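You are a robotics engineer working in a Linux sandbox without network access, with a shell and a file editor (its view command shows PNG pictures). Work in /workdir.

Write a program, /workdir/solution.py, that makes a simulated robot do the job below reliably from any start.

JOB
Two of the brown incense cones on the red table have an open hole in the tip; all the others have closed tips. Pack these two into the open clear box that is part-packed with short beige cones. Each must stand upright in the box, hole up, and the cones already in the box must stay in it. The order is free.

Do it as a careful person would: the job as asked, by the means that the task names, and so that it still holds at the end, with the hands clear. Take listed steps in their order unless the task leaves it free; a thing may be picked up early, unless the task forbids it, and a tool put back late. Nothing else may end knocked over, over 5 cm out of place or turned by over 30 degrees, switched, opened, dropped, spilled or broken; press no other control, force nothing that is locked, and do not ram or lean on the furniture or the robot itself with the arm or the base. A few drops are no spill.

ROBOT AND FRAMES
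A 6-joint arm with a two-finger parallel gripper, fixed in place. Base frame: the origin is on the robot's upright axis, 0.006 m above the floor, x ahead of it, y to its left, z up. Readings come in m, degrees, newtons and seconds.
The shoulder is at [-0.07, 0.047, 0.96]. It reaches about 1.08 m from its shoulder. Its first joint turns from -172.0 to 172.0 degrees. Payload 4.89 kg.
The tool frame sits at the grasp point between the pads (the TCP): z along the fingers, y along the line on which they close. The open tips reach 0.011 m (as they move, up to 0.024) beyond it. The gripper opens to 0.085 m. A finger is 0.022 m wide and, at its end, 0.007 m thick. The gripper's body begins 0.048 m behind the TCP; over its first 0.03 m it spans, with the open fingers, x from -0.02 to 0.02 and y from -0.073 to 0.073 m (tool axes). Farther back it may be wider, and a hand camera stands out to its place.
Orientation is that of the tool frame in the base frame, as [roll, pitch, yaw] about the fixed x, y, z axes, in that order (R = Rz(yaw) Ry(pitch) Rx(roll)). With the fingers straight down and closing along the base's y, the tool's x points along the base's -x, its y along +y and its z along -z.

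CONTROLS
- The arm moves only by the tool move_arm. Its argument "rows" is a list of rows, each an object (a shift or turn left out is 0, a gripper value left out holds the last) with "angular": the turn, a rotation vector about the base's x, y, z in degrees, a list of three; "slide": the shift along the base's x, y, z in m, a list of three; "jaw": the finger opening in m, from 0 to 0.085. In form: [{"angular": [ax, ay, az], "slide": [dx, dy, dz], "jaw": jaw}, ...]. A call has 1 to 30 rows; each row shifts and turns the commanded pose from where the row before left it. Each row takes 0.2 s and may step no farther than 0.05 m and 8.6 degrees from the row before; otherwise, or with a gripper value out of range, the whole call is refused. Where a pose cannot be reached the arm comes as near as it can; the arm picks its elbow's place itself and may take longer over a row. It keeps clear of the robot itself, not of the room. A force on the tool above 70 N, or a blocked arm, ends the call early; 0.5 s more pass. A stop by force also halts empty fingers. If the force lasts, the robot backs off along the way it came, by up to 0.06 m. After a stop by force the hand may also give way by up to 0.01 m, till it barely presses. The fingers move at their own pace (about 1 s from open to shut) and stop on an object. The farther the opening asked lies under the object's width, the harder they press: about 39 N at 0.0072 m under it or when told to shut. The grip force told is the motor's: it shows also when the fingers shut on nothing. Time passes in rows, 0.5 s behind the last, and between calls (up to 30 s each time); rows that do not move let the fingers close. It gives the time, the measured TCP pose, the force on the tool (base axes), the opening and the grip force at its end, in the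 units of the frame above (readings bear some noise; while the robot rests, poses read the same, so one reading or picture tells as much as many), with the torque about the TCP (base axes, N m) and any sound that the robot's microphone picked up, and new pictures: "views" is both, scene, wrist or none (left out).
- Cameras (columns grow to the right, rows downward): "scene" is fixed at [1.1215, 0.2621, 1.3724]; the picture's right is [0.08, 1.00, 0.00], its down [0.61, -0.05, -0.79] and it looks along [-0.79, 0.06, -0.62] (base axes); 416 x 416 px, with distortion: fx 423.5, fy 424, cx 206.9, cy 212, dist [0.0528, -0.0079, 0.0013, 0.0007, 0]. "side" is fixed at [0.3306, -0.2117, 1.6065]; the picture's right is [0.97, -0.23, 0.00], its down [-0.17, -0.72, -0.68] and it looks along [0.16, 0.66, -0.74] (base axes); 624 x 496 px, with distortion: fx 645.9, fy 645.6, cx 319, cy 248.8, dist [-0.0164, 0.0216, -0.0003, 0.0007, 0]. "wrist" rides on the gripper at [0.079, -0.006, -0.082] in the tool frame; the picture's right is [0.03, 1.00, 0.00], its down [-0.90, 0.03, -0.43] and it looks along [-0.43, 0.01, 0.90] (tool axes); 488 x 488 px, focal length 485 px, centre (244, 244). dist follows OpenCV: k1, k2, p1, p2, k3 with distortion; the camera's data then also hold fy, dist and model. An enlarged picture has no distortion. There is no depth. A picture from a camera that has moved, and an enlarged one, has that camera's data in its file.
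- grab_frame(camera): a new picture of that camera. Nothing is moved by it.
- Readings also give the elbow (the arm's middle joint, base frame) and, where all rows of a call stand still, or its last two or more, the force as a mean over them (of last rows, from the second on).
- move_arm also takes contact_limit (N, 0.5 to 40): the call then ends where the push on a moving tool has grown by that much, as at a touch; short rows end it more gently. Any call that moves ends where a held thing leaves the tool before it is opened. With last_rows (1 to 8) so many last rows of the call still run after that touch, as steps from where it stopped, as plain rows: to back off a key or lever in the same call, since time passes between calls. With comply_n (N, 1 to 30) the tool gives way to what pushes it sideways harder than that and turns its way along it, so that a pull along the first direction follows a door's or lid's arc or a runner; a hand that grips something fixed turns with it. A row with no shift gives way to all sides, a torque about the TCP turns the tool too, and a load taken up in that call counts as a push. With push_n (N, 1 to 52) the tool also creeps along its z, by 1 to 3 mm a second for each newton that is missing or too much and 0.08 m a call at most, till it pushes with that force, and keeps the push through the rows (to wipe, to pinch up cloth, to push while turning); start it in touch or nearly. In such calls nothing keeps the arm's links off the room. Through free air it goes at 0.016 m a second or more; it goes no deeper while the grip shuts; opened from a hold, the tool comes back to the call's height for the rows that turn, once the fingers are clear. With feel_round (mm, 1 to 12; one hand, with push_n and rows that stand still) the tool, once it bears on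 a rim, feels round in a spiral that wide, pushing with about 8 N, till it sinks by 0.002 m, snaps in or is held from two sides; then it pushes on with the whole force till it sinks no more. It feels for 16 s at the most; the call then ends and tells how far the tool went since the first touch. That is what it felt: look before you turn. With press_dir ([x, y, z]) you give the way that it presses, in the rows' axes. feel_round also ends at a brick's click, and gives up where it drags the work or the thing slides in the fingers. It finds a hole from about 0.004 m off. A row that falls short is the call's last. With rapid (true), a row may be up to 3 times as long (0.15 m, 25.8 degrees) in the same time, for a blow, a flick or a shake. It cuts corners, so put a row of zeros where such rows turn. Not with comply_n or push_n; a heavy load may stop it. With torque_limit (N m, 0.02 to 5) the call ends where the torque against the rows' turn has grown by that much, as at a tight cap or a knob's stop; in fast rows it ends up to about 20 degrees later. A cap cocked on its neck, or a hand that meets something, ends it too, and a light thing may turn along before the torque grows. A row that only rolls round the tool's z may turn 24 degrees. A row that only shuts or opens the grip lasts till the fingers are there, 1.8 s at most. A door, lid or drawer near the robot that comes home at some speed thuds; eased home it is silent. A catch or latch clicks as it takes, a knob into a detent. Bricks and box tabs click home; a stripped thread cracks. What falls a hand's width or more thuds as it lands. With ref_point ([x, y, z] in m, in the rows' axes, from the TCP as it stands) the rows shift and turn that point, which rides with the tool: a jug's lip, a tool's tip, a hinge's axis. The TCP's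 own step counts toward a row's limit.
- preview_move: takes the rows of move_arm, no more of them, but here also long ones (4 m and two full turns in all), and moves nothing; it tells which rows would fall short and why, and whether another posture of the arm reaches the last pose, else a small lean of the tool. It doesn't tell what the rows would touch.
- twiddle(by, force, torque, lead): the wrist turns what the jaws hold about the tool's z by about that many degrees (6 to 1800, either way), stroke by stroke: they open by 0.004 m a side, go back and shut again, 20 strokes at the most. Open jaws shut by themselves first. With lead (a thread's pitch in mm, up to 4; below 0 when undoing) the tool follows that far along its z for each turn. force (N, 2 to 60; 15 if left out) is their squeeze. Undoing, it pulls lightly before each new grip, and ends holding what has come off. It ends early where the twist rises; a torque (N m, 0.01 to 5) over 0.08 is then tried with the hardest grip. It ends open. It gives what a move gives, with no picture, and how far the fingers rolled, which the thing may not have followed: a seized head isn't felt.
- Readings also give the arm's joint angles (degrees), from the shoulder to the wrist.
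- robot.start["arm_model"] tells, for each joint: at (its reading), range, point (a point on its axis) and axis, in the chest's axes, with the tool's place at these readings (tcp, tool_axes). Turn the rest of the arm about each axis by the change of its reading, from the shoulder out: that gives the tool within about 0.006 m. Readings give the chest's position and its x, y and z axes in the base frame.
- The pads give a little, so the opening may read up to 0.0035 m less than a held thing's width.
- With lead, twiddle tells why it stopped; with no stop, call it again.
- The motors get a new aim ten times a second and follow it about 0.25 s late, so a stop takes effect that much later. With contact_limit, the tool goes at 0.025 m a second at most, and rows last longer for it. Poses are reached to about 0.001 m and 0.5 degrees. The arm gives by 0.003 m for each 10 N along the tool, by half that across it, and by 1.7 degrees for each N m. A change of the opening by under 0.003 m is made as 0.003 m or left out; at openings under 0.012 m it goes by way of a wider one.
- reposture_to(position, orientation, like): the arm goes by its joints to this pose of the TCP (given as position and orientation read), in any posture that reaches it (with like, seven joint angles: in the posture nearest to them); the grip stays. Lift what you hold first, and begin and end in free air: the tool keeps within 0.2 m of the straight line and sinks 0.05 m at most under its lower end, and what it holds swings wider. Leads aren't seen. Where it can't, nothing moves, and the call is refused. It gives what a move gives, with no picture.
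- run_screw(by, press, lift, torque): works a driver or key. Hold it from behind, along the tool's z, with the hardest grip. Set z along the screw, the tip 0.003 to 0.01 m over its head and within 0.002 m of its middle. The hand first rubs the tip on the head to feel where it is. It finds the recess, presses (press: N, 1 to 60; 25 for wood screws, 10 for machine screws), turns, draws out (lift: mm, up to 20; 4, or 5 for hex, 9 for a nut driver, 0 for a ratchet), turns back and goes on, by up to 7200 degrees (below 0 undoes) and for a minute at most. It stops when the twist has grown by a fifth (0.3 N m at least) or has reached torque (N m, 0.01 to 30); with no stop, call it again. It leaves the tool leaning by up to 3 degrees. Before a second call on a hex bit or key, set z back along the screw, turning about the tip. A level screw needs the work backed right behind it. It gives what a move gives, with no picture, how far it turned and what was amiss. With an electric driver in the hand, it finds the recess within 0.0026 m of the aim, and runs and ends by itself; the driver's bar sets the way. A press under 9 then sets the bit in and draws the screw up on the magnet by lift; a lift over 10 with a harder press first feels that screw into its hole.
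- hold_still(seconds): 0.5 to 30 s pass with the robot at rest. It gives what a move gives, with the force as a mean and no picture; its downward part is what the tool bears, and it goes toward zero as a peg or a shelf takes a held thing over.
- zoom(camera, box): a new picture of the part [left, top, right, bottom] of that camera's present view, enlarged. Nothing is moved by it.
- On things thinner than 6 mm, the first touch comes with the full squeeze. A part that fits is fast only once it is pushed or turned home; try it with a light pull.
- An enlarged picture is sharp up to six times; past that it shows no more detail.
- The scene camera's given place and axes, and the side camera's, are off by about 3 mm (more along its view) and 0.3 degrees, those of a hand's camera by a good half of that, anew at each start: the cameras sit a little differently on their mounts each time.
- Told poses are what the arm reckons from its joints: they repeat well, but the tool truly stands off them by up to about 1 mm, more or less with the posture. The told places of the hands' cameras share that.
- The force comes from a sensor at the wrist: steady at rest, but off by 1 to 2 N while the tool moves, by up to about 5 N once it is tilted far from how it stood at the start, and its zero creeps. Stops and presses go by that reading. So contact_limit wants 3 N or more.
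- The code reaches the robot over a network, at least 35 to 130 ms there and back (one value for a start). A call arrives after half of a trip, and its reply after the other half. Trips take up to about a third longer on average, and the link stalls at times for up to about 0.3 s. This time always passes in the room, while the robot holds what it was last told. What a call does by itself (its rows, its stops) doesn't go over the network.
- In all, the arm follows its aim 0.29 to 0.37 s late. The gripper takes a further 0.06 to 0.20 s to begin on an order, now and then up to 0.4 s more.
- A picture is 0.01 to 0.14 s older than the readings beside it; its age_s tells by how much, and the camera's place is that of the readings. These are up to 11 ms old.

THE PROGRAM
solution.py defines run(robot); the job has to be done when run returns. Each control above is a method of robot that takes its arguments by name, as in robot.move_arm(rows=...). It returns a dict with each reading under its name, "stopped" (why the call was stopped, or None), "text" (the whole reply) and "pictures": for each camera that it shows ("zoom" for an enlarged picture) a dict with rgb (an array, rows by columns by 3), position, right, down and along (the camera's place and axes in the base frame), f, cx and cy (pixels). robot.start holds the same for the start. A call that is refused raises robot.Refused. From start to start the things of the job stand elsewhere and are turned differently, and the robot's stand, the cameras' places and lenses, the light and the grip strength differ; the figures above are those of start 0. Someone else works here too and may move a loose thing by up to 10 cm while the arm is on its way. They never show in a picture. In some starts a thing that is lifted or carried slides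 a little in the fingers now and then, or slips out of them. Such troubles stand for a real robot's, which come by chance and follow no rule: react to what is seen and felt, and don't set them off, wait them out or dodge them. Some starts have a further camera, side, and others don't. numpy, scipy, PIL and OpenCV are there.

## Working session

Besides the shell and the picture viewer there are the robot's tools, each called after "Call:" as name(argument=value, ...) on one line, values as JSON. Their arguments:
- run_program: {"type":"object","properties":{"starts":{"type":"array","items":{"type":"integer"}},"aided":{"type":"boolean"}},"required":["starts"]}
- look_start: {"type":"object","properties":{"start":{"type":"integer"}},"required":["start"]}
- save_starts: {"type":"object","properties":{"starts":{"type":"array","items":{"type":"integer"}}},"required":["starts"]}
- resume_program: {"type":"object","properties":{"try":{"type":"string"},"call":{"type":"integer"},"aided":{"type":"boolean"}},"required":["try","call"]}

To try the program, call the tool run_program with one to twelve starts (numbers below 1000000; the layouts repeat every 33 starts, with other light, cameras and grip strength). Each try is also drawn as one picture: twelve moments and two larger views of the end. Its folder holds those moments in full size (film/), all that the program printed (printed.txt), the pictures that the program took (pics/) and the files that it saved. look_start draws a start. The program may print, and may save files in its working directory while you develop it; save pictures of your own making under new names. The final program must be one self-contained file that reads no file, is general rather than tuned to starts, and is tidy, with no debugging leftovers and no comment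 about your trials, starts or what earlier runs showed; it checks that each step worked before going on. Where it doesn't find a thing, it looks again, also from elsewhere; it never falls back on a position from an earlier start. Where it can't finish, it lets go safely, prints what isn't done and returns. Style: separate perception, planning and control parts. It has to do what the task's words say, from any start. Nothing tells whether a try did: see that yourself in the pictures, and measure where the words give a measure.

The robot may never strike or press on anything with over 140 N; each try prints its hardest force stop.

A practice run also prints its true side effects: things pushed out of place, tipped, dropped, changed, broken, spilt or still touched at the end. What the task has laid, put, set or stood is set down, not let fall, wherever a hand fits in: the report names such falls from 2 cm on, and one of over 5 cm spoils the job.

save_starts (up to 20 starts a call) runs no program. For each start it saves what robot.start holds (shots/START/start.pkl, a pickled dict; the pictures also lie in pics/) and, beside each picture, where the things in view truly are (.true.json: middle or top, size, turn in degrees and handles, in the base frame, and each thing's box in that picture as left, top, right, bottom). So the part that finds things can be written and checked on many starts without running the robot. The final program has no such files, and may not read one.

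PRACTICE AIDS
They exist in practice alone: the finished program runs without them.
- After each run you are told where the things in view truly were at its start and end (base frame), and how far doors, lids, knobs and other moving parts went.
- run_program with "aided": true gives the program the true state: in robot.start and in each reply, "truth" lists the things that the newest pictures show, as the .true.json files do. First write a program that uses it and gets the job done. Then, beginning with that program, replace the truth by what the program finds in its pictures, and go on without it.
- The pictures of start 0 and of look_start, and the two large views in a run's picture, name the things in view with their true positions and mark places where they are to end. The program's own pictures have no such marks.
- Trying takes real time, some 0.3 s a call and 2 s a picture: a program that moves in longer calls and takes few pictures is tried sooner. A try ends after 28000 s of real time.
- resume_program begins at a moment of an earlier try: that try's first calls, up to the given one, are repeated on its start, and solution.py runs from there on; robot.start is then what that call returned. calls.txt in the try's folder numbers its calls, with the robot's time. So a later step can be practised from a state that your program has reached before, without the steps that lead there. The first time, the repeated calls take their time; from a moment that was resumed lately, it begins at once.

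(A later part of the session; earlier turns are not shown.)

```bash
cd /workdir && cat src/e_job.py
```

```text
# --------------------------------------------------------------------------
# The job
# --------------------------------------------------------------------------

CONES_WANTED = 2
ATTEMPTS = 60
SEARCHES = 3
GRASP_TRIES = 10
STRONG_LEAD = 0.55
# How far the hand may seem to overlap anything, and tall things on top of that; more is allowed only where needed.
BOLDNESS = ((0.001, 0.0), (0.002, 0.0), (0.002, 0.006), (0.003, 0.011), (0.006, 0.008), (0.012, 0.002))


class Job:
    """Finds the box and the hollow cones, and packs the cones one by one, checking each step."""

    def __init__(self, robot):
        self.arm = Arm(robot)
        self.calibration = Calibration()
        self.room = Room([View(picture, Calibration()) for name, picture in robot.start["pictures"].items()
                          if name != "wrist"])
        self.planner = Planner(robot.start, self.room)
        self.box, self.last_box, self.box_views = None, None, []
        self.box_leads, self.cone_leads = [], []       # (thing, merit) from single pictures
        self.known, self.packed = [], []               # measured cones on the table and in the box
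        self.focus, self.visited = self.room.hub, []   # where the search goes on, and where it has been
        self.stuck, self.cone_views = [], {}
        self.last_seen, self.pinch_depth = None, 0.0   # of the cone that is being handled
        self.taken = []                                # cones as they stood, if lifted since the box was last seen
        self.mishaps, self.strewn = [], []             # where cones got lost, and what lay about before that

    def run(self):
        setback = None
        for _ in range(ATTEMPTS):
            try:
                if setback:
                    self.recover(setback)
                setback = None
                self.advance()
            except Setback as trouble:
                print(f"Setback: {trouble}.")
                setback = trouble
            if self.finished and not setback:
                return
        raise Unfinished("too many attempts went wrong")

    @property
    def finished(self):
        return len(self.packed) >= CONES_WANTED

    def advance(self):
        if self.box is None:
            self.find_box()
        if not self.arm.load():
            self.find_cones()
            if not self.finished:
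                self.fetch_cone()
        if self.arm.load() and self.arm.load().lying:
            self.put_aside(standing=False)
        elif self.arm.load():
            self.pack()

    # Looking

    def travel(self, pose, picture=False):
        arm, planner = self.arm, self.planner
        obstacles = planner.table_obstacles(self.box)
        if arm.load():
            route = planner.carrying_route(obstacles, arm.pose, pose, arm.opening, arm.load())
            arm.follow(route, CARRYING, picture=picture)
        else:
            arm.follow(planner.route(obstacles, arm.pose, pose, arm.opening), picture=picture)

    def view(self, of_load=False):
        """The picture that came with the last move; unless it is `of_load`, a held cone is masked out."""
        arm = self.arm
        masked = None if of_load else arm.load(arm.measured)
        return View(arm.reading["pictures"]["wrist"], self.calibration, arm.measured, arm.opening, masked)

    def look(self, target, eye, heading=None):
        pose = self.planner.look(target, eye, self.arm.pose.heading if heading is None else heading)
        if self.arm.load() or self.arm.opening > FULL_OPENING - 0.003:
            self.travel(pose, picture=True)
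        else:
            self.travel(pose)
            self.arm.follow([], jaw=FULL_OPENING, picture=True)
        view = self.view()
        if len(self.room.views) < 4:
            self.calibration.balance([earlier.rgb for earlier in self.room.views + [view]])
        self.room.add(view)
        return view

    def look_round(self, target, spread=0.065):
        """Views of a place from four sides."""
        ground = at_height(target, self.room.height)
        sides = self.room.facing + np.array([180.0, 270.0, 0.0, 90.0])
        return [self.look(ground + 0.02 * UP, ground + LOOK_HEIGHT * UP + spread * side) for side in direction(sides)]

    def scan(self, spot):
        """Looks at a patch of the table and notes what may be the box or a hollow cone."""
        self.visited.append(spot)
        self.focus = spot
        ground = at_height(spot, self.room.height)
        view = self.look(ground, ground + SURVEY_HEIGHT * UP - 0.06 * direction(bearing(spot)))
        if self.box is None:
            self.box_leads += find_boxes(view, self.room.height + RIM_HEIGHT)
        self.cone_leads += find_hollow_cones(view, self.room.height)
        for cone, merit in self.lying_in(view) if self.mishaps else []:
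            rolled = min(level_distance(cone.middle, place) for place in self.mishaps)
            if self.room.on_table(cone.middle) and rolled < (0.4 if self.room.was_bare(cone) else 0.13):
                self.cone_leads.append((cone, merit * np.exp(-rolled / 0.35)))

    def lying_in(self, view):
        return find_lying_cones([view], self.room.height + CONE_BASE_RADIUS)

    def scan_further(self):
        """Scans the next patch; tells whether one was left."""
        spot = self.planner.survey_spot(self.focus, self.visited)
        if spot is not None:
            self.scan(spot)
        return spot is not None

    def search_afresh(self, focus):
        self.room.well_seen[:] = False
        self.focus, self.visited = focus, []

    # The box

    def find_box(self):
        for _ in range(SEARCHES):
            while self.box_leads or self.scan_further():
                if self.box_leads:
                    lead = max(self.box_leads, key=lambda item: item[1])[0]
                    self.box_leads = [item for item in self.box_leads
                                      if level_distance(item[0].centre, lead.centre) > 0.03]
                    if self.study_box(lead):
                        return
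            self.search_afresh(self.focus)
        raise Unfinished("the open box was not found")

    def study_box(self, lead):
        """Measures the box from all round, which also settles the table's height and the camera's mount."""
        ground = at_height(lead.centre, self.room.height)
        ahead = self.planner.body.ahead(ground)
        views = [self.look(lead.centre, ground + LOOK_HEIGHT * UP - 0.04 * direction(ahead), ahead)]
        closer = [box for box, _ in find_boxes(views[0], lead.centre[2]) if level_distance(box.centre, ground) < 0.11]
        if not closer:
            return False
        box, mount = closer[0], self.calibration.mount
        above = at_height(box.centre, self.room.height + LOOK_HEIGHT)
        for swing, back in ((-100.0, 0.13), (-100.0, -0.04), (0.0, -0.05), (100.0, -0.04), (100.0, 0.13), (20.0, 0.14)):
            views.append(self.look(box.centre, above - back * direction(ahead + swing), ahead + swing))
        box, support = fit_box(views, box, calibrate=True)
        if np.median(support) < 0.4 or abs(box.scale - 1.0) > 0.12:
            self.calibration.mount = mount
            return False
        self.room.rebuild(box.table_height)
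        self.take_stock(box, views)
        return True

    def review_box(self):
        """Looks into the box anew."""
        views = self.look_round(self.box.centre, 0.045)
        box, support = fit_box(views, self.box)
        if np.median(support) < 0.4:
            self.lose_box()
        self.take_stock(box, views)

    def take_stock(self, box, views):
        """Keeps as packed only those cones that these views show standing in the box, hole up."""
        if self.last_box:
            box = replace(box, yaw=self.last_box.yaw + wrap(2 * (box.yaw - self.last_box.yaw)) / 2)
        expected = [cone.carried(self.last_box.pose, box.pose) for cone in self.packed]
        seen = [measure_standing_cone(views, cone.shifted((box.floor_height - cone.base[2]) * UP)) for cone in expected]
        self.packed = [cone for cone in seen if cone and cone.slant < ASKEW]
        self.box = self.last_box = box
        self.box_views, self.box_leads, self.taken = views, [], []
        if len(self.packed) < len(expected):
            self.last_seen = box.centre
            raise Setback("a cone is not seen standing where it was put")

    def lose_box(self):
        self.search_afresh(self.box.centre)
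        self.box, self.box_leads = None, [(self.box, 1.0)]
        raise Setback("the box is not where it was")

    # The cones

    def is_new(self, cone):
        lay_there = any(level_distance(cone.base, old.base) + level_distance(cone.tip, old.tip) < 0.016
                        for old in self.strewn)
        others = self.known + self.packed + self.stuck
        return not lay_there and all(level_distance(cone.middle, other.middle) > 0.014 for other in others)

    def find_cones(self):
        """Searches until all cones that are still to be packed are measured, or at least one is."""
        for _ in range(SEARCHES):
            while (missing := CONES_WANTED - len(self.packed + self.known + self.stuck)) > 0:
                self.cone_leads = [item for item in self.cone_leads if self.is_new(item[0])]
                lead, merit = max(self.cone_leads, key=lambda item: item[1], default=(None, 0.0))
                if merit < STRONG_LEAD and self.scan_further():
                    continue
                if lead is None:
                    self.search_afresh(self.focus)
                    break
                self.inspect(lead)
            if self.known or self.finished:
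                return
            if missing <= 0:
                raise Unfinished("there is no room to grasp what is left")
        raise Unfinished("no further hollow cone was found")

    def inspect(self, lead):
        """Looks closely at a lead and, if it is a hollow cone, measures it and its surroundings."""
        self.cone_leads = [item for item in self.cone_leads
                           if level_distance(item[0].middle, lead.middle) > 0.016 or item[0].lying != lead.lying]
        views = self.look_round(lead.middle)
        cone = measure_lead(views, lead, self.room.height)
        if cone and self.is_new(cone):
            self.known.append(cone)
            self.cone_views[cone] = views

    def fetch_cone(self):
        """Ends with a hollow cone upright in the hand, or with a fallen one a step nearer to that.

        A cone that has landed upright in the box is taken too, to be set down properly, unless it is hemmed in.
        """
        cone = min(self.known, key=lambda candidate: (not candidate.lying, candidate.length))
        views = self.cone_views.pop(cone)
        self.known.remove(cone)
        self.last_seen = cone.middle
        failures = sum(level_distance(pose.point, cone.middle) < 0.05 for pose in self.planner.shunned)
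        in_place = self.box.holds(cone) and cone.slant < ASKEW
        ladder = () if failures >= GRASP_TRIES else BOLDNESS[:2] if in_place else BOLDNESS
        for rung, (overlap, leeway) in enumerate(ladder):
            if rung == 1:
                views = views + self.look_round(cone.middle, 0.2)
            grasp, standing = self.choose_grasp(cone, views, overlap, leeway)
            if grasp:
                self.pick(cone, grasp)
                if cone.lying:
                    self.put_aside(standing)
                return
        (self.packed if in_place else self.stuck).append(cone)

    def choose_grasp(self, cone, views, overlap, leeway):
        """The best grasp, and whether the cone can be stood up with it; else it can only be laid down handier."""
        planner, spared = self.planner, [other.swollen(0.002) for other in self.packed]
        obstacles = planner.obstacles_near(cone.middle, 0.22, views, self.box, [cone], spared, leeway)
        if not cone.lying:
            return next(iter(planner.upright_grasps(cone, obstacles, overlap)), None), True
        table = planner.table_obstacles(self.box)
        for standing, grasps in ((True, planner.raising_grasps), (False, planner.fetching_grasps)):
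            for grasp in grasps(cone, obstacles, min(overlap, 0.002) if standing else overlap)[:12]:
                if planner.rest(table, grasp.pose, centred(cone, grasp.pose), grasp.opening, standing):
                    return grasp, standing
        return None, False

    def pick(self, cone, grasp):
        """Goes down round the cone, seeing on the way that it is still there, grips it and lifts it."""
        arm, pose = self.arm, grasp.pose
        self.planner.shunned.append(pose)
        arm.follow([], jaw=grasp.opening)
        self.travel(pose.shifted(grasp.way_out), picture=True)
        for rest_of_way in (0.35, 0.0):
            seen = self.confirm(cone)
            pose, cone = pose.shifted(at_height(seen.middle - cone.middle, 0.0)), seen
            arm.descend(pose.shifted(rest_of_way * grasp.way_out), picture=True)
        self.confirm(cone)
        width = pinch(cone, pose)[1]
        if tip_height(pose, width) < self.room.height + SKIMMING + 0.0005:
            arm.skim(width)
        self.pinch_depth = arm.grip(cone)
        self.taken.append(cone)
        self.planner.shunned.pop()
        self.room.vacate(cone)
        arm.withdraw()

    def confirm(self, cone):
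        """The cone as the last picture shows it; one picture cannot tell that behind the box's wall."""
        seen = cone if self.box.holds(cone) else confirm_cone(self.view(), cone)
        if seen is None:
            raise Setback("the cone is not where it was")
        return seen

    def put_aside(self, standing=True):
        """Sets the held cone down on bare cloth, to be taken up again in a better way."""
        arm = self.arm
        self.examine_load(self.choose_rest(standing).shifted(LIFT * UP))
        pose = self.choose_rest(standing)
        self.travel(pose.shifted(LIFT * UP))
        arm.set_down(pose, 0.015)
        self.cone_leads.append((arm.load(), 2.0))
        self.last_seen = self.focus = arm.load().middle
        arm.release(0.014)
        arm.withdraw()

    def choose_rest(self, standing):
        arm, planner = self.arm, self.planner
        pose = planner.rest(planner.table_obstacles(self.box), arm.pose, arm.load(), arm.opening + 0.014, standing)
        if pose is None:
            raise Setback("there is no bare place for the cone")
        return pose

    def pack(self):
        """Sees how the cone sits in the fingers and where the box is, stands the cone in it and checks the result."""
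        arm = self.arm
        content = self.planner.obstacles_near(self.box.centre, 0.12, self.box_views, self.box, self.taken, self.packed)
        if pose := self.choose_slot(content):
            self.examine_load(pose.shifted(LIFT * UP))
            pose = self.choose_slot(content)
        if pose is None:
            self.put_aside()
            return
        self.travel(pose.shifted(LIFT * UP), picture=True)
        box, support = fit_box([self.view()], self.box)
        shift = box.centre - self.box.centre
        if support[0] < 0.2 or np.linalg.norm(shift) > 0.004 or abs(box.yaw - self.box.yaw) > 3.0:
            self.lose_box()
        arm.set_down(pose.shifted(0.5 * shift), 0.007)
        self.packed.append(arm.load())
        self.last_seen = None
        arm.release()
        arm.withdraw()
        self.review_box()

    def choose_slot(self, content):
        """The pose that stands the held cone in the box; None if the hand leans too much to fit in."""
        arm, follower = self.arm, None
        if len(self.packed) + 1 < CONES_WANTED:
            follower = Cone(np.zeros(3), (self.known[0].length if self.known else CONE_LENGTH) * UP)
        pose, room = self.planner.slot(self.box, content, arm.pose, arm.load(), arm.opening + RELEASE / 2, follower)
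        if room < 0.0 and np.linalg.norm(pose.lean) > 7.0:
            return None
        if room < -0.004:
            raise Setback("the free place in the box is too tight")
        return pose

    def examine_load(self, near):
        arm = self.arm
        obstacles = self.planner.table_obstacles(self.box)
        self.travel(self.planner.check_pose(obstacles, near, arm.opening, arm.load(near)), picture=True)
        held = arm.load(arm.measured)
        arm.note_load(measure_held_cone(self.view(of_load=True), held, self.pinch_depth))

    # Mishaps

    def recover(self, setback):
        """Gets the hand clear and, if it is empty, looks where the cone was last."""
        if isinstance(setback, Dropped):
            self.last_seen = self.arm.pose.point
        self.arm.back_out()
        if not self.arm.load() and self.last_seen is not None:
            if not self.mishaps:
                self.strewn = [cone for view in self.room.views for cone, _ in self.lying_in(view)
                               if not self.room.was_bare(cone)]
            spot, self.last_seen = self.last_seen, None
            self.mishaps.append(spot)
            self.known = [cone for cone in self.known if level_distance(cone.middle, spot) > 0.12]
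            self.cone_leads = []
            self.search_afresh(spot)
            self.scan(spot)
            if isinstance(setback, Dropped) and self.box and self.box.beyond_floor(spot) < 0.05:
                self.review_box()

    def give_up(self):
        """Leaves nothing in the hand, and the hand clear."""
        for _ in range(SEARCHES):
            try:
                self.arm.back_out()
                if self.arm.load():
                    self.put_aside(not self.arm.load().lying)
                return
            except Setback as trouble:
                print(f"Setback: {trouble}.")


def run(robot):
    job = None
    try:
        job = Job(robot)
        job.run()
        print("Both hollow cones stand in the box, hole up.")
    except Unfinished as reason:
        if job:
            job.give_up()
        print(f"Not done: {len(job.packed) if job else 0} of {CONES_WANTED} hollow cones are packed; {reason}.")
```

View /workdir/my/ends.png

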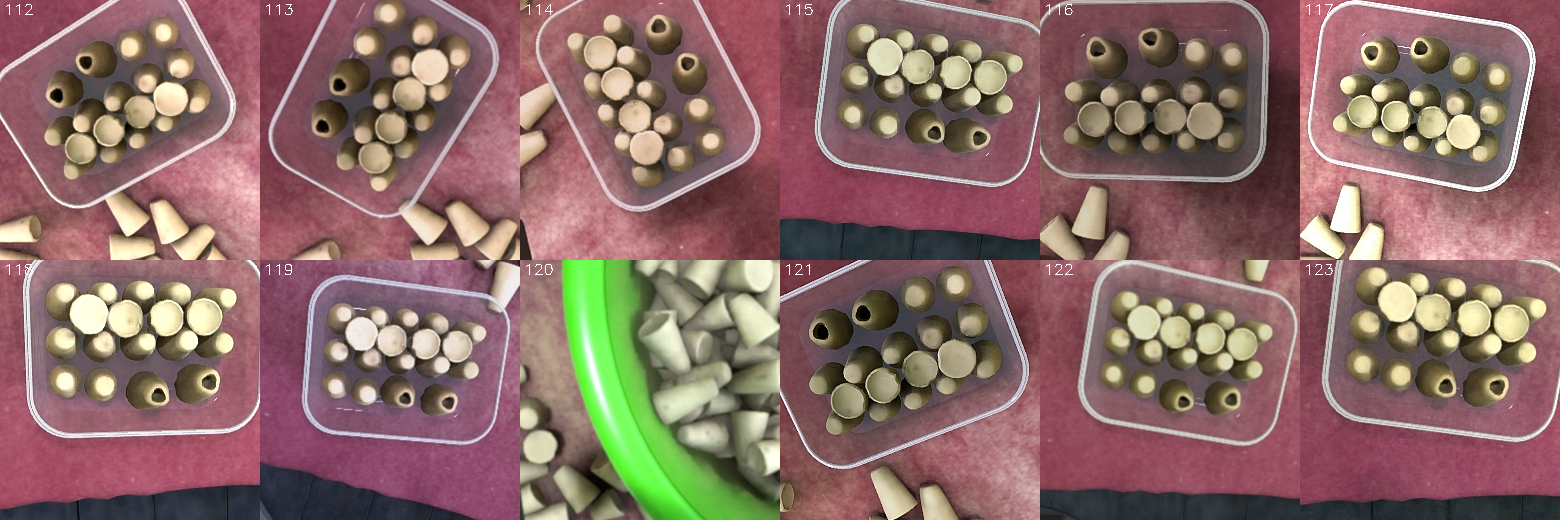

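```bash
cd /workdir && cat src/d_control.py src/c_planning.py
```

```text
# --------------------------------------------------------------------------
# Control
# --------------------------------------------------------------------------

# Paces, in metres for each row.
BRISK, CARRYING, GENTLE, CAREFUL, CREEPING = 0.045, 0.03, 0.012, 0.005, 0.001
LEAST_WIDTH = 0.010            # shut fingers that stand closer than this hold no cone
PAD_GIVE = 0.0009              # how much less than a held cone's width the opening reads
RELEASE = 0.0035               # frees a cone without shoving its neighbours
TOUCH = 4.5                    # newtons


class Arm:
    """Takes the hand through poses and keeps track of the cone that it holds."""

    def __init__(self, robot):
        self.robot, self.reading = robot, robot.start
        joints = robot.start["joint angles"]
        self.pose = Pose.from_reading(robot.start, joints[0] - joints[-1])     # as last ordered
        self._shut = False
        self._held = self._held_width = self._hover = None

    @property
    def opening(self):
        return float(self.reading["gripper_width"])

    @property
    def measured(self):
        return Pose.from_reading(self.reading, self.pose.heading)

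    def load(self, pose=None):
        """The held cone with the hand at a pose, by default the ordered one; None if the hand is empty."""
        return self._held and self._held[0].carried(self._held[1], pose or self.pose)

    def note_load(self, cone):
        self._held, self._held_width = (cone, self.measured), self.opening

    def follow(self, poses, pace=BRISK, jaw=None, guarded=False, picture=False):
        """Goes through the poses; tells whether it arrived, which a guarded move does not if it touches."""
        rows, last = [], self.pose
        for target in poses:
            start, count = last, int(np.ceil(last.effort(target) / pace - 1e-6))
            for step in range(count):
                pose = start.toward(target, (step + 1) / count)
                swing = Rotation.from_matrix(pose.axes @ last.axes.T).as_rotvec(degrees=True)
                rows.append(({"slide": (pose.point - last.point).tolist(), "angular": swing.tolist()}, pose))
                last = pose
        closing = 0 if jaw is None else 2 + int(np.ceil(abs(jaw - self.opening) / 0.016))
        rows += [({}, last) for _ in range(max(int(picture or not rows), closing - len(rows)))]
        if jaw is not None:
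            rows[0][0]["jaw"], self._shut = float(np.clip(jaw, 0.0, FULL_OPENING)), jaw == 0.0
        options = {"contact_limit": TOUCH} if guarded else {}
        while rows:
            batch, rows = rows[:30], rows[30:]
            if picture and not rows:
                options["views"] = "wrist"
            if not self._send(batch, options):
                if guarded:
                    return False
                raise Stopped("the arm was stopped on its way")
        return True

    def _send(self, batch, options):
        try:
            self.reading = self.robot.move_arm(rows=[row for row, _ in batch], **options)
        except self.robot.Refused as refusal:
            raise Setback(f"a move was refused: {refusal}") from refusal
        self.pose = batch[-1][1]
        fell_short = "out of reach" in self.reading["text"]
        if self.reading["stopped"] or fell_short:
            joints = self.reading["joint angles"]
            self.pose = Pose.from_reading(self.reading, joints[0] - joints[-1])
        if self._held and not self._gripping():
            self._held = None
            raise Dropped("the cone has slipped out of the fingers")
        if fell_short:
            raise Setback("a pose was out of reach")
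        return not self.reading["stopped"]

    def _gripping(self):
        return self.opening > LEAST_WIDTH and self.reading["gripper_force"] > 5.0

    def grip(self, cone):
        """Shuts the fingers on a cone; returns how far below its tip they hold it, as their opening tells."""
        depth, width = pinch(cone, self.measured)
        held = centred(cone, self.measured)
        self._insist([], jaw=0.0)
        if not self._gripping() or self.opening > max(width + 0.006, 2 * cone.base_radius + 0.003):
            raise Setback("the fingers did not close on the cone")
        slide = 0.0 if endwise(cone, self.pose) else depth - cone.depth_at((self.opening + PAD_GIVE) / 2)
        slide -= np.clip(slide, -0.003, 0.003)
        self.note_load(held.shifted(-slide * held.axis))
        return depth - slide

    def skim(self, width):
        """Lowers the open fingers by touch, so that they will just clear the cloth once closed to a width."""
        start = self.pose
        if self.follow([start.shifted(-0.012 * UP)], CREEPING, guarded=True):
            raise Setback("the fingers did not feel the table")
        growth = (tip_reach(width) - tip_reach(self.opening)) * -start.axes[2, 2]
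        self.follow([replace(start, point=at_height(start.point, self.pose.point[2] + growth + 0.0003))])

    def descend(self, pose, picture=False):
        """Goes in among the things, feeling its way, and remembers the way back."""
        self._hover = self._hover or self.pose
        if not self.follow([pose], CAREFUL, guarded=True, picture=picture):
            raise Setback("the hand met something on its way down")

    def set_down(self, pose, doubt):
        """Lowers the held cone straight to a pose until it bears; `doubt` is how far off its height may be."""
        self.descend(pose.shifted(doubt * UP))
        if abs(self.opening - self._held_width) > 0.0007:
            raise Setback("the cone has slid in the fingers")
        if self.follow([pose.shifted(-1.5 * doubt * UP)], CREEPING, guarded=True):
            raise Setback("the cone found nothing to stand on")

    def release(self, by=RELEASE):
        self._held = None
        self._insist([], jaw=self.opening + by)

    def withdraw(self):
        """Goes back out the way that it came."""
        if self._hover:
            self._insist([self._hover], pace=GENTLE)
            self._hover = None

    def back_out(self):
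        """Withdraws after a mishap, first freeing whatever fingers that hold no cone may pinch."""
        if self._hover and not self._held and self._shut:
            self.release(2 * RELEASE)
        self.withdraw()

    def _insist(self, poses, **manner):
        """Makes a move that must be completed even if a thing coming free of the fingers stops it once."""
        try:
            self.follow(poses, **manner)
        except Stopped:
            self.follow(poses, **manner)


# --------------------------------------------------------------------------
# Planning
# --------------------------------------------------------------------------

LIFT = 0.068                   # takes a cone's base over the other cones and the rim
LOOK_HEIGHT = 0.30
SURVEY_HEIGHT = 0.40
WALL_GAP = 0.012               # the least that a wall stands off the table's end
ENOUGH_ROOM = 0.007            # more clearance than this is worth nothing
PLAYS = ((0.016, 0.0), (0.008, 0.003), (0.004, 0.007))     # between the open fingers and a cone, with the cost of each
SKIMMING = 0.003               # finger tips come no nearer to the table, except by touch
RAISING_LEANS = (52, 47, 58, 64)     # of a hand that can stand a lying cone up, best first
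PAIR_SPACING = 0.024           # the tips of a short and a tall cone, with a finger tip between them


@dataclass(frozen=True, eq=False)
class Grasp:
    pose: Pose
    opening: float             # on the way in
    way_out: np.ndarray        # the shift from the pinch to where the hand hovers


def soft_least(*gaps):
    """The least of some clearances, made smooth so that the others count a little."""
    return -0.0007 * np.logaddexp.reduce(-np.array(np.broadcast_arrays(*gaps)) / 0.0007)


def lattice(low, high, pitch):
    """Points over the faces of a block."""
    lines = [np.linspace(a, b, int(np.ceil(abs(b - a) / pitch)) + 1) for a, b in zip(low, high)]
    points = np.array(list(product(*lines)))
    return points[(np.isclose(points, low) | np.isclose(points, high)).any(axis=1)]


class Body:
    """The robot's own measures: what the arm reaches, what room the hand takes and where its camera looks."""

    def __init__(self, start):
        model = start["arm_model"]
        points, axes = np.array(model["point"]), np.array(model["axis"])

        def off_axis(joint, point):
            return np.linalg.norm(np.cross(point - points[joint], axes[joint]))

        wrist = points[6] + (points[5] - points[6]) @ axes[6] * axes[6]
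        self.shoulder = np.array(start["chest position"]) + at_height(points[0], points[1][2])
        self.arm_length = off_axis(1, points[3]) + off_axis(3, points[4])
        self.side_step = (wrist - points[0]) @ axes[1]
        self.knuckle_length = off_axis(4, wrist)
        self.hand_length = np.linalg.norm(np.array(model["tcp"]) - wrist)

        pose, camera = Pose.from_reading(start, 0.0), start["pictures"]["wrist"]
        self.eye = (np.array(camera["position"]) - pose.point) @ pose.axes
        self.gaze = unit(np.array(camera["along"]) - 0.07 * np.array(camera["down"])) @ pose.axes
        self._shapes = {}

    def wrist(self, pose):
        """The angles of the first and last joints, and the place where the forearm ends."""
        x, y, z = pose.axes.T
        centre = pose.point - self.hand_length * z
        swing = self.ahead(centre)
        link = unit(np.cross(z, direction(swing + 90.0)))
        roll = wrap(bearing([-link @ x, link @ y]), swing - pose.heading)
        return swing, roll, centre - self.knuckle_length * link

    def reaches(self, pose, spare=0.012):
        swing, roll, knuckle = self.wrist(pose)
        left = direction(swing + 90.0)
        stretch = np.linalg.norm(knuckle - self.shoulder - self.side_step * left)
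        return 0.22 < stretch < self.arm_length - spare and abs(roll) < 165.0 and abs(pose.axes[:, 2] @ left) < 0.85

    def ahead(self, point):
        """The first joint's angle with the wrist over a point; at that heading the last joint is at its middle."""
        aside = self.side_step / max(level_distance(point, self.shoulder), abs(self.side_step))
        return bearing(point - self.shoulder) - np.degrees(np.arcsin(aside))

    def headings(self, point, step):
        """Headings all round, each counted the way that the wrist can turn to it."""
        return self.ahead(point) + np.arange(-180.0, 180.0, step)

    def hand(self, opening):
        """Balls (centres in the tool frame, radii) that hold the hand, with more to spare far from its tips."""
        key = round(opening, 3)
        if key not in self._shapes:
            x, y, z = self.eye
            blocks = finger_blocks(key) + [((-0.022, -0.04, -0.10), (0.022, 0.04, -0.048)),            # palm
                                           ((0.03, y - 0.024, z - 0.04), (x + 0.022, y + 0.024, z + 0.006)),  # camera
                                           ((-0.055, -0.018, -0.12), (-0.03, 0.018, -0.078))]          # connector
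            skin = np.vstack([lattice(low, high, 0.004 if index < 4 else 0.012)
                              for index, (low, high) in enumerate(blocks)])
            margins = np.interp(tip_reach(key) - skin[:, 2], [0.025, 0.08], [0.0, 0.006])
            core = np.outer(np.linspace(0.115, self.hand_length + 0.02, 7), -UP)
            self._shapes[key] = np.vstack([skin, core]), np.r_[margins, np.linspace(0.048, 0.062, 7)]
        return self._shapes[key]

    def balls(self, pose, opening, load=None):
        """The hand, the wrist and a held cone as balls in the base frame."""
        centres, radii = self.hand(opening)
        carried = load.rings() if load else np.zeros((0, 3))
        return (np.vstack([pose.to_base(centres), self.wrist(pose)[2], carried]),
                np.r_[radii, 0.07, np.full(len(carried), 0.004)])


class Obstacles:
    """The table, a wall at each of its ends, and the things on it as level slabs.

    The map overstates the tall things; `leeway` is how much is taken off them.
    """

    def __init__(self, room, box, grid, low_things, leeway=0.0):
        self.room, self.grid = room, grid
        cells = grid.points(room.height)
        heights = np.ceil(low_things / 0.002 - 1e-6) * 0.002
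        rows, columns = room.grid.indices(cells)
        tall = room.tall_things(box)[:, rows, columns]
        slabs = [(room.behind_front(cells) > -0.02, -1.0, 0.0)]
        slabs += [(heights >= top, -1.0, top) for top in np.unique(heights[heights > 0])]
        slabs += [(layer, rise - 0.007, rise + 0.007) for layer, rise in zip(tall, room.LAYERS)]
        masks, bottoms, tops = zip(*slabs)
        self.outlines = np.dstack([grid.distance_to(mask) for mask in masks])
        self.bottoms, self.tops = np.float32(bottoms), np.float32(tops)
        self.outlines[..., -len(tall):] += leeway
        self.tops[-len(tall):] -= leeway / 3
        self.shadow = grid.distance_to((heights > 0) | tall.any(axis=0))
        self.from_tall = grid.distance_to(tall[room.LAYERS > 0.09].any(axis=0))

    @cached_property
    def fall_harm(self):
        """For each cell, how badly a fall there is likely to end: among other things or, worse, off the table."""
        def share_near(mask, scatter):
            return cv2.GaussianBlur(np.float32(mask), (0, 0), scatter / self.grid.cell)

        return share_near(~self.room.on_table(self.grid.points(0.0)), 0.035) + 0.5 * share_near(self.shadow < 0, 0.018)

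    def floor_gaps(self, points):
        """Level distance to the nearest thing on or over the table."""
        return np.minimum(self.shadow[self.grid.indices(points)], self.room.within_ends(points) + WALL_GAP)

    def gaps(self, points):
        beside = self.outlines[self.grid.indices(points)]
        rise = np.float32(points[..., 2:] - self.room.height)
        beyond = np.maximum(rise - self.tops, self.bottoms - rise)
        gaps = np.where((beside > 0) & (beyond > 0), np.sqrt(beside ** 2 + beyond ** 2), np.maximum(beside, beyond))
        return np.minimum(gaps.min(axis=-1), self.room.within_ends(points) + WALL_GAP)

    def clearance(self, centres, radii):
        return float(np.min(self.gaps(centres) - radii))


def standing_grasps(cone, headings):
    """Pinches near the tip, as (pose, cost); a tall cone is taken so high that the fingers clear a short one."""
    depth = float(np.interp(cone.length, [0.038, 0.043], [0.0135, 0.0095]))
    for tilt, heading in product(np.arange(-52.0, 53.0, 4.0), headings):
        off_axis = tilt - np.degrees(np.arcsin(cone.plumb @ direction(heading)))
        ahead = tip_reach(2 * cone.radius(depth)) - 0.006 * np.cos(np.radians(off_axis))
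        askew = abs(cone.plumb @ direction(heading + 90.0))
        yield Pose.tilted(cone.below_tip(depth - 0.006), heading, tilt, ahead), 0.00015 * abs(off_axis) + 0.02 * askew


def tip_height(pose, width):
    """The height of the finger tips' lowest corner, with the fingers closed to a width."""
    corners = product((-PAD_HALF_WIDTH, PAD_HALF_WIDTH), (-width / 2 - 0.007, width / 2 + 0.007), [tip_reach(width)])
< truncated lines 303-399 >
...ulder[1])
        wanted = room.surface & ~room.well_seen & (in_reach < 1.0)
        for spot in visited:
            wanted &= np.hypot(grid.x - spot[0], grid.y - spot[1]) > 0.10
        weights = np.float32(ndimage.binary_opening(wanted, iterations=2) * np.where(room.watched, 1.0, 0.3))
        area = cv2.GaussianBlur(weights, (0, 0), 0.08 / grid.cell) * room.surface * (in_reach < 0.92)
        for spot in visited:
            area *= np.hypot(grid.x - spot[0], grid.y - spot[1]) > 0.06
        worth = np.where(area > 0.015, area, 0.0) / (0.25 + np.hypot(grid.x - near[0], grid.y - near[1])) ** 1.5
        return grid.point(np.unravel_index(np.argmax(worth), worth.shape), room.height) if worth.any() else None

    def look(self, target, eye, heading):
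        """A pose over everything on the table that shows `target` from about `eye`, near the given heading."""
        inward = at_height(self.room.hub, eye[2]) - eye
        for retreat in np.arange(0.0, np.linalg.norm(inward) + 0.02, 0.02):
            place = eye + retreat * unit(inward + 1e-9)
            poses = [self._aimed(target, place, candidate) for candidate in self.body.headings(place, 15.0)]
            for pose in sorted(poses, key=lambda p: abs(p.heading - heading) + 0.03 * (p.lean @ p.lean)):
                centres, radii = self.body.balls(pose, FULL_OPENING)
                pose = pose.shifted(max(self.room.height + TALL_THINGS + 0.01 - (centres[:, 2] - radii).min(), 0) * UP)
                if self.body.reaches(pose, 0.02) and (self.room.within_ends(centres) - radii).min() > 0.005:
                    return pose
        raise Setback("no pose gives a view of that place")

    def _aimed(self, target, eye, heading):
        gaze, wanted = Pose(eye, heading, np.zeros(3)).axes @ self.body.gaze, unit(target - eye)
        hinge = unit(np.cross(UP, wanted - gaze) + [1e-9, 0.0, 0.0])
        angle = bearing([gaze @ wanted - (gaze @ hinge) ** 2, np.cross(gaze, wanted) @ hinge])
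        pose = Pose(eye, heading, (angle - np.clip(angle, -5.0, 5.0)) * hinge)
        return pose.shifted(-pose.axes @ self.body.eye)

    def route(self, obstacles, start, end, opening, load=None):
        """The shortest of some routes by two way points, raised or drawn toward the table's middle, that is clear."""
        def room_at(pose):
            return obstacles.clearance(*self.body.balls(pose, opening, load and load.carried(start, pose)))

        def passable(first, second):
            count = int(np.ceil(first.effort(second) / 0.015))
            poses = [first.toward(second, (step + 1) / count) for step in range(count)]
            return all(self.body.reaches(pose, 0.006) and room_at(pose) >= needed for pose in poses)

        def way_points(pose, other):
            inward = unit(at_height(self.room.hub - pose.point, 0.0) + 1e-9)
            rises = {0.0, 0.04, 0.08, 0.13, max(other.point[2] - pose.point[2], 0.0)}
            shifted = (pose.shifted(rise * UP + back * inward) for rise, back in product(rises, (0.0, 0.06, 0.14)))
            return [point for point in shifted if passable(pose, point)]

        def length(pair):
            return start.effort(pair[0]) + np.linalg.norm(pair[1].point - pair[0].point) + end.effort(pair[1])

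        for wish in (0.012, 0.004):
            needed = min(wish, room_at(start) - 0.002, room_at(end) - 0.002)
            if passable(start, end):
                return [end]
            for pair in sorted(product(way_points(start, end), way_points(end, start)), key=length):
                if passable(*pair):
                    return [*pair, end]
        raise Setback("no clear route leads there")

    def carrying_route(self, obstacles, start, end, opening, load):
        """A route that keeps the held cone over bare cloth as far as it can."""
        grid, ends = obstacles.grid, np.array([load.middle, load.carried(start, end).middle])
        spots = self.room.cells[::7, ::7].reshape(-1, 3)
        between = np.linalg.norm(spots[:, None] - ends, axis=2).sum(axis=1) < level_distance(*ends) + 0.3
        spots = np.vstack([ends, spots[between & (obstacles.floor_gaps(spots) > 0) & self.room.on_table(spots)]])
        toll = 0.08 + obstacles.fall_harm + (obstacles.from_tall < 0.08)
        legs = (spots - spots[:, None]) * [1.0, 1.0, 0.0]
        lengths = np.linalg.norm(legs, axis=2)
        tolls = np.mean([toll[grid.indices(spots[:, None] + share * legs)] for share in np.linspace(0, 1, 24)], axis=0)
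        onward = dijkstra(lengths * tolls + 0.004, indices=1, return_predecessors=True)[1]
        chain = [0]
        while chain[-1] != 1:
            chain.append(onward[chain[-1]])
        covered = np.cumsum(lengths[chain[:-1], chain[1:]])
        stops = [start]
        for spot, share in zip(spots[chain[1:-1]], covered / (covered[-1] + 1e-9)):
            pose = start.toward(end, share)
            pose = pose.shifted(at_height(spot - load.carried(start, pose).middle, 0.0))
            room = obstacles.clearance(*self.body.balls(pose, opening, load.carried(start, pose)))
            if self.body.reaches(pose) and room > 0.008:
                stops.append(pose)
        try:
            return [pose for first, second in zip(stops, stops[1:] + [end])
                    for pose in self.route(obstacles, first, second, opening, load.carried(start, first))]
        except Setback:
            return self.route(obstacles, start, end, opening, load)

    def upright_grasps(self, cone, obstacles, overlap):
        return self._fitting(cone, obstacles, overlap, standing_grasps(cone, self.body.headings(cone.middle, 7.5)))

    def raising_grasps(self, cone, obstacles, overlap):
        """Grasps of a lying cone that lean so far that it can be stood up."""
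        return self._fitting(cone, obstacles, overlap, crosswise_grasps(
            cone, self.room.height, self.body.ahead(cone.middle), RAISING_LEANS,
            skews=(-10, 0, 10), shifts=(0.0, 0.005, 0.01)))

    def fetching_grasps(self, cone, obstacles, overlap):
        """Grasps of a lying cone by any part of it that is free."""
        place, half = (cone, self.room.height, self.body.ahead(cone.middle)), cone.length / 2
        overhangs = np.array([0.0, 0.003, 0.0055, 0.0085])
        crosswise = crosswise_grasps(*place, (0, 16, -14, -28, -42), rolls=range(-14, 15, 7), skews=range(-24, 25, 12),
                                     shifts=np.r_[0.004, -0.004, 0.012, -0.012, half + overhangs, -half - overhangs])
        return self._fitting(cone, obstacles, overlap, [*crosswise, *endwise_grasps(*place)])

    def _fitting(self, cone, obstacles, overlap, candidates):
        """Those of the (pose, cost) candidates that the arm reaches and that have room, as grasps, best first.

        The map and the hand's margins both overstate, so they may overlap by as much as `overlap`.
        """
        def can_close(pose, first_touch):
            widths = (first_touch, pinch(cone, pose)[1])
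            return (all(self._room_to_work(obstacles, pose, width) > -overlap for width in widths)
                    and obstacles.clearance(centred(cone, pose).rings(), 0.0) > hemmed_in - overlap)

        def room_for(grasp):
            stations = [share * grasp.way_out for share in (0.0, 0.3, 0.65, 1.0)]
            for_hand = [self._room_to_work(obstacles, grasp.pose.shifted(shift), grasp.opening) for shift in stations]
            for_cone = [obstacles.clearance(cone.rings() + shift, -0.004) for shift in stations[1:]]
            return min(for_hand + for_cone)

        hemmed_in = min(obstacles.clearance(cone.rings(), 0.0), 0.0)
        found, best = [], -1.0
        costed = [(pose, cost + 8e-6 * abs(pose.heading - bearing(cone.middle))) for pose, cost in candidates]
        for pose, cost in sorted(costed, key=lambda item: item[1]):
            if ENOUGH_ROOM - cost < best - (0.004 if cone.lying else 0.0005):
                break
            first_touch = span(cone, pose)
            if not first_touch or not self.body.reaches(pose) or not can_close(pose, first_touch):
                continue
            if any(level_distance(pose.point, bad.point) < 0.005 and pose.effort(bad) < 0.055 for bad in self.shunned):
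                continue
            backward = unit(0.3 * UP - pose.axes[:, 2])
            ways_out = ((LIFT * UP, 0.0), (LIFT * backward / backward[2], 0.0005))
            for (play, narrow), (way_out, slanted) in product(PLAYS, ways_out):
                grasp = Grasp(pose, first_touch + play, way_out)
                if self.body.reaches(pose.shifted(way_out)) and (room := room_for(grasp)) > -overlap:
                    merit = min(room, ENOUGH_ROOM) + 0.03 * room + 2 * min(room - 0.002, 0.0) - cost - narrow - slanted
                    found.append((merit, grasp))
                    best = max(best, merit)
        return [grasp for _, grasp in sorted(found, key=lambda item: -item[0])]

    def _room_to_work(self, obstacles, pose, opening):
        """The hand's clearance, not counting that its tips come close to the table."""
        centres, radii = self.body.balls(pose, opening)
        centres[radii == 0, 2] = np.maximum(centres[radii == 0, 2], self.room.height + ENOUGH_ROOM)
        return obstacles.clearance(centres, radii)

    def check_pose(self, obstacles, near, opening, load):
        """A pose close to `near`, turned alike, in which the camera has bare cloth behind the held cone."""
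        room, grid = self.room, self.room.grid
        eye = near.to_base(self.body.eye)
        backdrops = [eye + (point - eye) * (eye[2] - room.height) / max(eye[2] - point[2], 0.02)
                     for point in (load.base, load.middle)]
        shifts = Grid.around(np.zeros(2), 0.16, 0.01).points(0.0).reshape(-1, 3)
        plain = grid.depth_inside(room.bare)
        worth = np.min([np.minimum(plain[grid.indices(point + shifts)], 0.03) for point in backdrops], axis=0)
        worth += np.minimum(room.behind_front(load.base + shifts) - 0.06, 0.0) - 0.08 * np.linalg.norm(shifts, axis=1)
        for shift in shifts[np.argsort(-worth)[:40]]:
            pose = near.shifted(shift)
            clearance = obstacles.clearance(*self.body.balls(pose, opening, load.shifted(shift)))
            if self.body.reaches(pose) and clearance > 0.008:
                return pose
        return near

    def slot(self, box, obstacles, pose, cone, opening, follower=None):
        """The pose that stands the held cone in the box, leaving room for a `follower`, and its clearance."""
        spots = Grid.around(box.centre, 0.07, 0.001).points(box.floor_height)
        base_room = obstacles.floor_gaps(spots) - cone.base_radius
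        free = (box.beyond_floor(spots) < 0) & (base_room > -0.001)
        spots, base_room = spots[free], base_room[free]
        if not len(spots):
            raise Setback("no free place shows in the box")
        if follower:
            plain_grasp = min(standing_grasps(follower, [0.0]), key=lambda item: item[1])[0]
            ways = self._ways_into_box(box, obstacles, spots, plain_grasp, follower, opening)
            later = soft_least(np.max([room for _, room in ways], axis=0), base_room)
            spacing = PAIR_SPACING + np.clip(cone.length - follower.length + 0.004, 0.0, 0.006)
        choices = []
        for turned, room in self._ways_into_box(box, obstacles, spots, pose, cone, opening):
            room = worth = soft_least(room, base_room)
            if follower:
                tips = spots + at_height(cone.carried(pose, turned).tip, 0.0)
                for_finger = np.linalg.norm(tips[:, None] - spots, axis=2) - spacing
                for_base = np.linalg.norm(spots[:, None] - spots, axis=2) - 2 * cone.base_radius
                worth = soft_least(room[:, None], later, for_finger, for_base).max(axis=1)
            best = np.argmax(worth)
            choices.append((worth[best], turned.shifted(spots[best]), float(room[best])))
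        return max(choices, key=lambda choice: choice[0])[1:]

    def _ways_into_box(self, box, obstacles, spots, pose, cone, opening):
        """Poses about a spot with the fingers closing along the box, each with the fingers' clearance at all spots."""
        centres, radii = self.body.hand(opening)
        upright, ahead = righted(pose, cone), self.body.ahead(box.centre)
        ways = []
        for side, skew in product((90.0, -90.0), np.arange(-24.0, 25.0, 8.0)):
            turned = upright.headed(wrap(box.yaw + side + skew, ahead))
            turned = turned.shifted(-cone.carried(pose, turned).base)
            if self.body.reaches(turned.shifted(box.centre + LIFT * UP)):
                points = turned.to_base(centres)
                low = points[:, 2] - radii < max(LOW_THINGS + ENOUGH_ROOM, points[:, 2].min() + 0.001)
                room = (obstacles.gaps(spots[:, None] + points[low]) - radii[low]).min(axis=1)
                cost = 2e-5 * abs(skew) + 4e-6 * abs(turned.heading - pose.heading)
                ways.append((turned, np.minimum(room, ENOUGH_ROOM) - cost))
        if not ways:
            raise Setback("the box is out of reach")
        return ways

    def rest(self, obstacles, pose, cone, opening, standing=True):
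        """A pose that stands the held cone on bare cloth, or lays it so that it can be raised; None if none is free."""
        def fits(candidate):
            return (self.body.reaches(candidate, 0.03) and self.body.reaches(candidate.shifted(LIFT * UP))
                    and self._room_to_work(obstacles, candidate, opening) > needed)

        room = self.room
        spots = room.cells[::4, ::4].reshape(-1, 3)
        margin = np.minimum(obstacles.floor_gaps(spots), room.behind_front(spots) - 0.02)
        spots, margin = spots[margin > 0.024], margin[margin > 0.024]
        unhandy = np.maximum(np.linalg.norm(spots - room.hub, axis=1) - 0.22, 0.0)
        worth = (0.3 * np.minimum(margin, 0.05) - 0.15 * obstacles.fall_harm[room.grid.indices(spots)]
                 - 0.06 * np.linalg.norm(spots - cone.middle, axis=1) - 0.3 * unhandy)
        held = righted(pose, cone) if standing else pose
        liked = pose.heading if standing else pose.heading + wrap(room.facing + 180.0 - bearing(cone.axis))
        for needed, spot in product((0.005, -0.005), spots[np.argsort(-worth)[:40]]):
            for heading in sorted(self.body.headings(spot, 15.0), key=lambda h: abs(h - liked)):
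                turned = held.headed(heading)
                moved = cone.carried(pose, turned)
                shift = spot - (moved.base if standing else at_height(moved.middle, moved.lowest))
                later = crosswise_grasps(moved.shifted(shift), room.height, self.body.ahead(spot), RAISING_LEANS[:1])
                if fits(turned.shifted(shift)) and (standing or any(fits(grasp) for grasp, _ in later)):
                    return turned.shifted(shift)
        return None
```

```bash
cd /workdir && cat runs/035_start120/printed.txt | cut -c1-400; head -c 9000 runs/035_start120/calls.txt | cut -c1-220; ls runs/035_start120
```

```text
Setback: the cone is not where it was.
Setback: the cone has slipped out of the fingers.
Not done: 1 of 2 hollow cones are packed; no further hollow cone was found.
1 1.6 s move_arm
2 4.3 s move_arm
3 6.6 s move_arm
4 10.3 s move_arm
5 13.1 s move_arm
6 17.0 s move_arm
7 20.9 s move_arm
8 22.7 s move_arm
9 25.7 s move_arm
10 31.3 s move_arm
11 33.3 s move_arm
12 36.1 s move_arm
13 39.9 s move_arm
14 41.6 s move_arm
15 43.6 s move_arm
16 45.4 s move_arm
17 50.2 s move_arm
18 52.1 s move_arm
19 56.7 s move_arm
20 60.1 s move_arm
21 62.4 s move_arm
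22 64.0 s move_arm
23 65.5 s move_arm
24 67.0 s move_arm
25 70.2 s move_arm
26 75.8 s move_arm
27 78.5 s move_arm
28 79.9 s move_arm
29 94.3 s move_arm
30 96.9 s move_arm
31 99.1 s move_arm
32 100.7 s move_arm
33 102.3 s move_arm
34 103.9 s move_arm
35 106.8 s move_arm
36 108.7 s move_arm
37 111.4 s move_arm
38 113.3 s move_arm
39 115.4 s move_arm
40 117.2 s move_arm
41 123.0 s move_arm
42 124.8 s move_arm
43 128.2 s move_arm
44 131.3 s move_arm
45 134.0 s move_arm
46 137.7 s move_arm
47 141.1 s move_arm
48 144.8 s move_arm
49 148.7 s move_arm
50 155.2 s move_arm
51 160.1 s move_arm
52 163.4 s move_arm
53 166.8 s move_arm
54 168.4 s move_arm
55 170.0 s move_arm
56 171.4 s move_arm
57 173.6 s move_arm
58 176.2 s move_arm
59 178.0 s move_arm
60 179.2 s move_arm
61 182.3 s move_arm
62 189.0 s move_arm
63 190.5 s move_arm
64 193.2 s move_arm
65 195.1 s move_arm
66 197.2 s move_arm
67 199.0 s move_arm
68 207.4 s move_arm
69 211.1 s move_arm
70 213.8 s move_arm
71 217.2 s move_arm
72 219.3 s move_arm
73 220.8 s move_arm
74 222.6 s move_arm
75 224.3 s move_arm
76 227.4 s move_arm
77 228.9 s move_arm
78 230.3 s move_arm
79 231.7 s move_arm
80 234.8 s move_arm
81 238.3 s move_arm
82 241.7 s move_arm
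83 244.8 s move_arm
84 247.2 s move_arm
85 250.0 s move_arm
86 255.2 s move_arm
87 258.3 s move_arm
88 265.4 s move_arm
89 269.6 s move_arm
90 273.4 s move_arm
91 275.8 s move_arm
92 277.5 s move_arm
93 278.9 s move_arm
94 281.0 s move_arm
95 284.0 s move_arm
96 285.8 s move_arm
97 287.1 s move_arm
98 290.0 s move_arm
99 293.2 s move_arm
100 296.1 s move_arm
101 298.7 s move_arm
102 303.0 s move_arm
103 306.2 s move_arm
104 307.8 s move_arm
105 309.4 s move_arm
106 311.2 s move_arm
107 313.6 s move_arm
108 315.2 s move_arm
109 316.8 s move_arm
110 318.4 s move_arm
111 322.6 s move_arm
112 325.8 s move_arm
113 328.9 s move_arm
114 331.9 s move_arm
115 333.7 s move_arm
116 335.1 s move_arm
117 337.2 s move_arm
118 340.4 s move_arm
119 341.9 s move_arm
120 343.5 s move_arm
121 345.1 s move_arm
122 347.9 s move_arm
123 350.8 s move_arm
124 353.4 s move_arm
125 357.1 s move_arm
126 361.0 s move_arm
127 363.8 s move_arm
128 369.5 s move_arm
129 372.8 s move_arm
130 376.7 s move_arm
131 378.2 s move_arm
132 379.9 s move_arm
133 381.2 s move_arm
134 383.3 s move_arm
135 386.3 s move_arm
136 388.1 s move_arm
137 389.3 s move_arm
calls.txt
film
film.png
pics
printed.txt
solution.py
```

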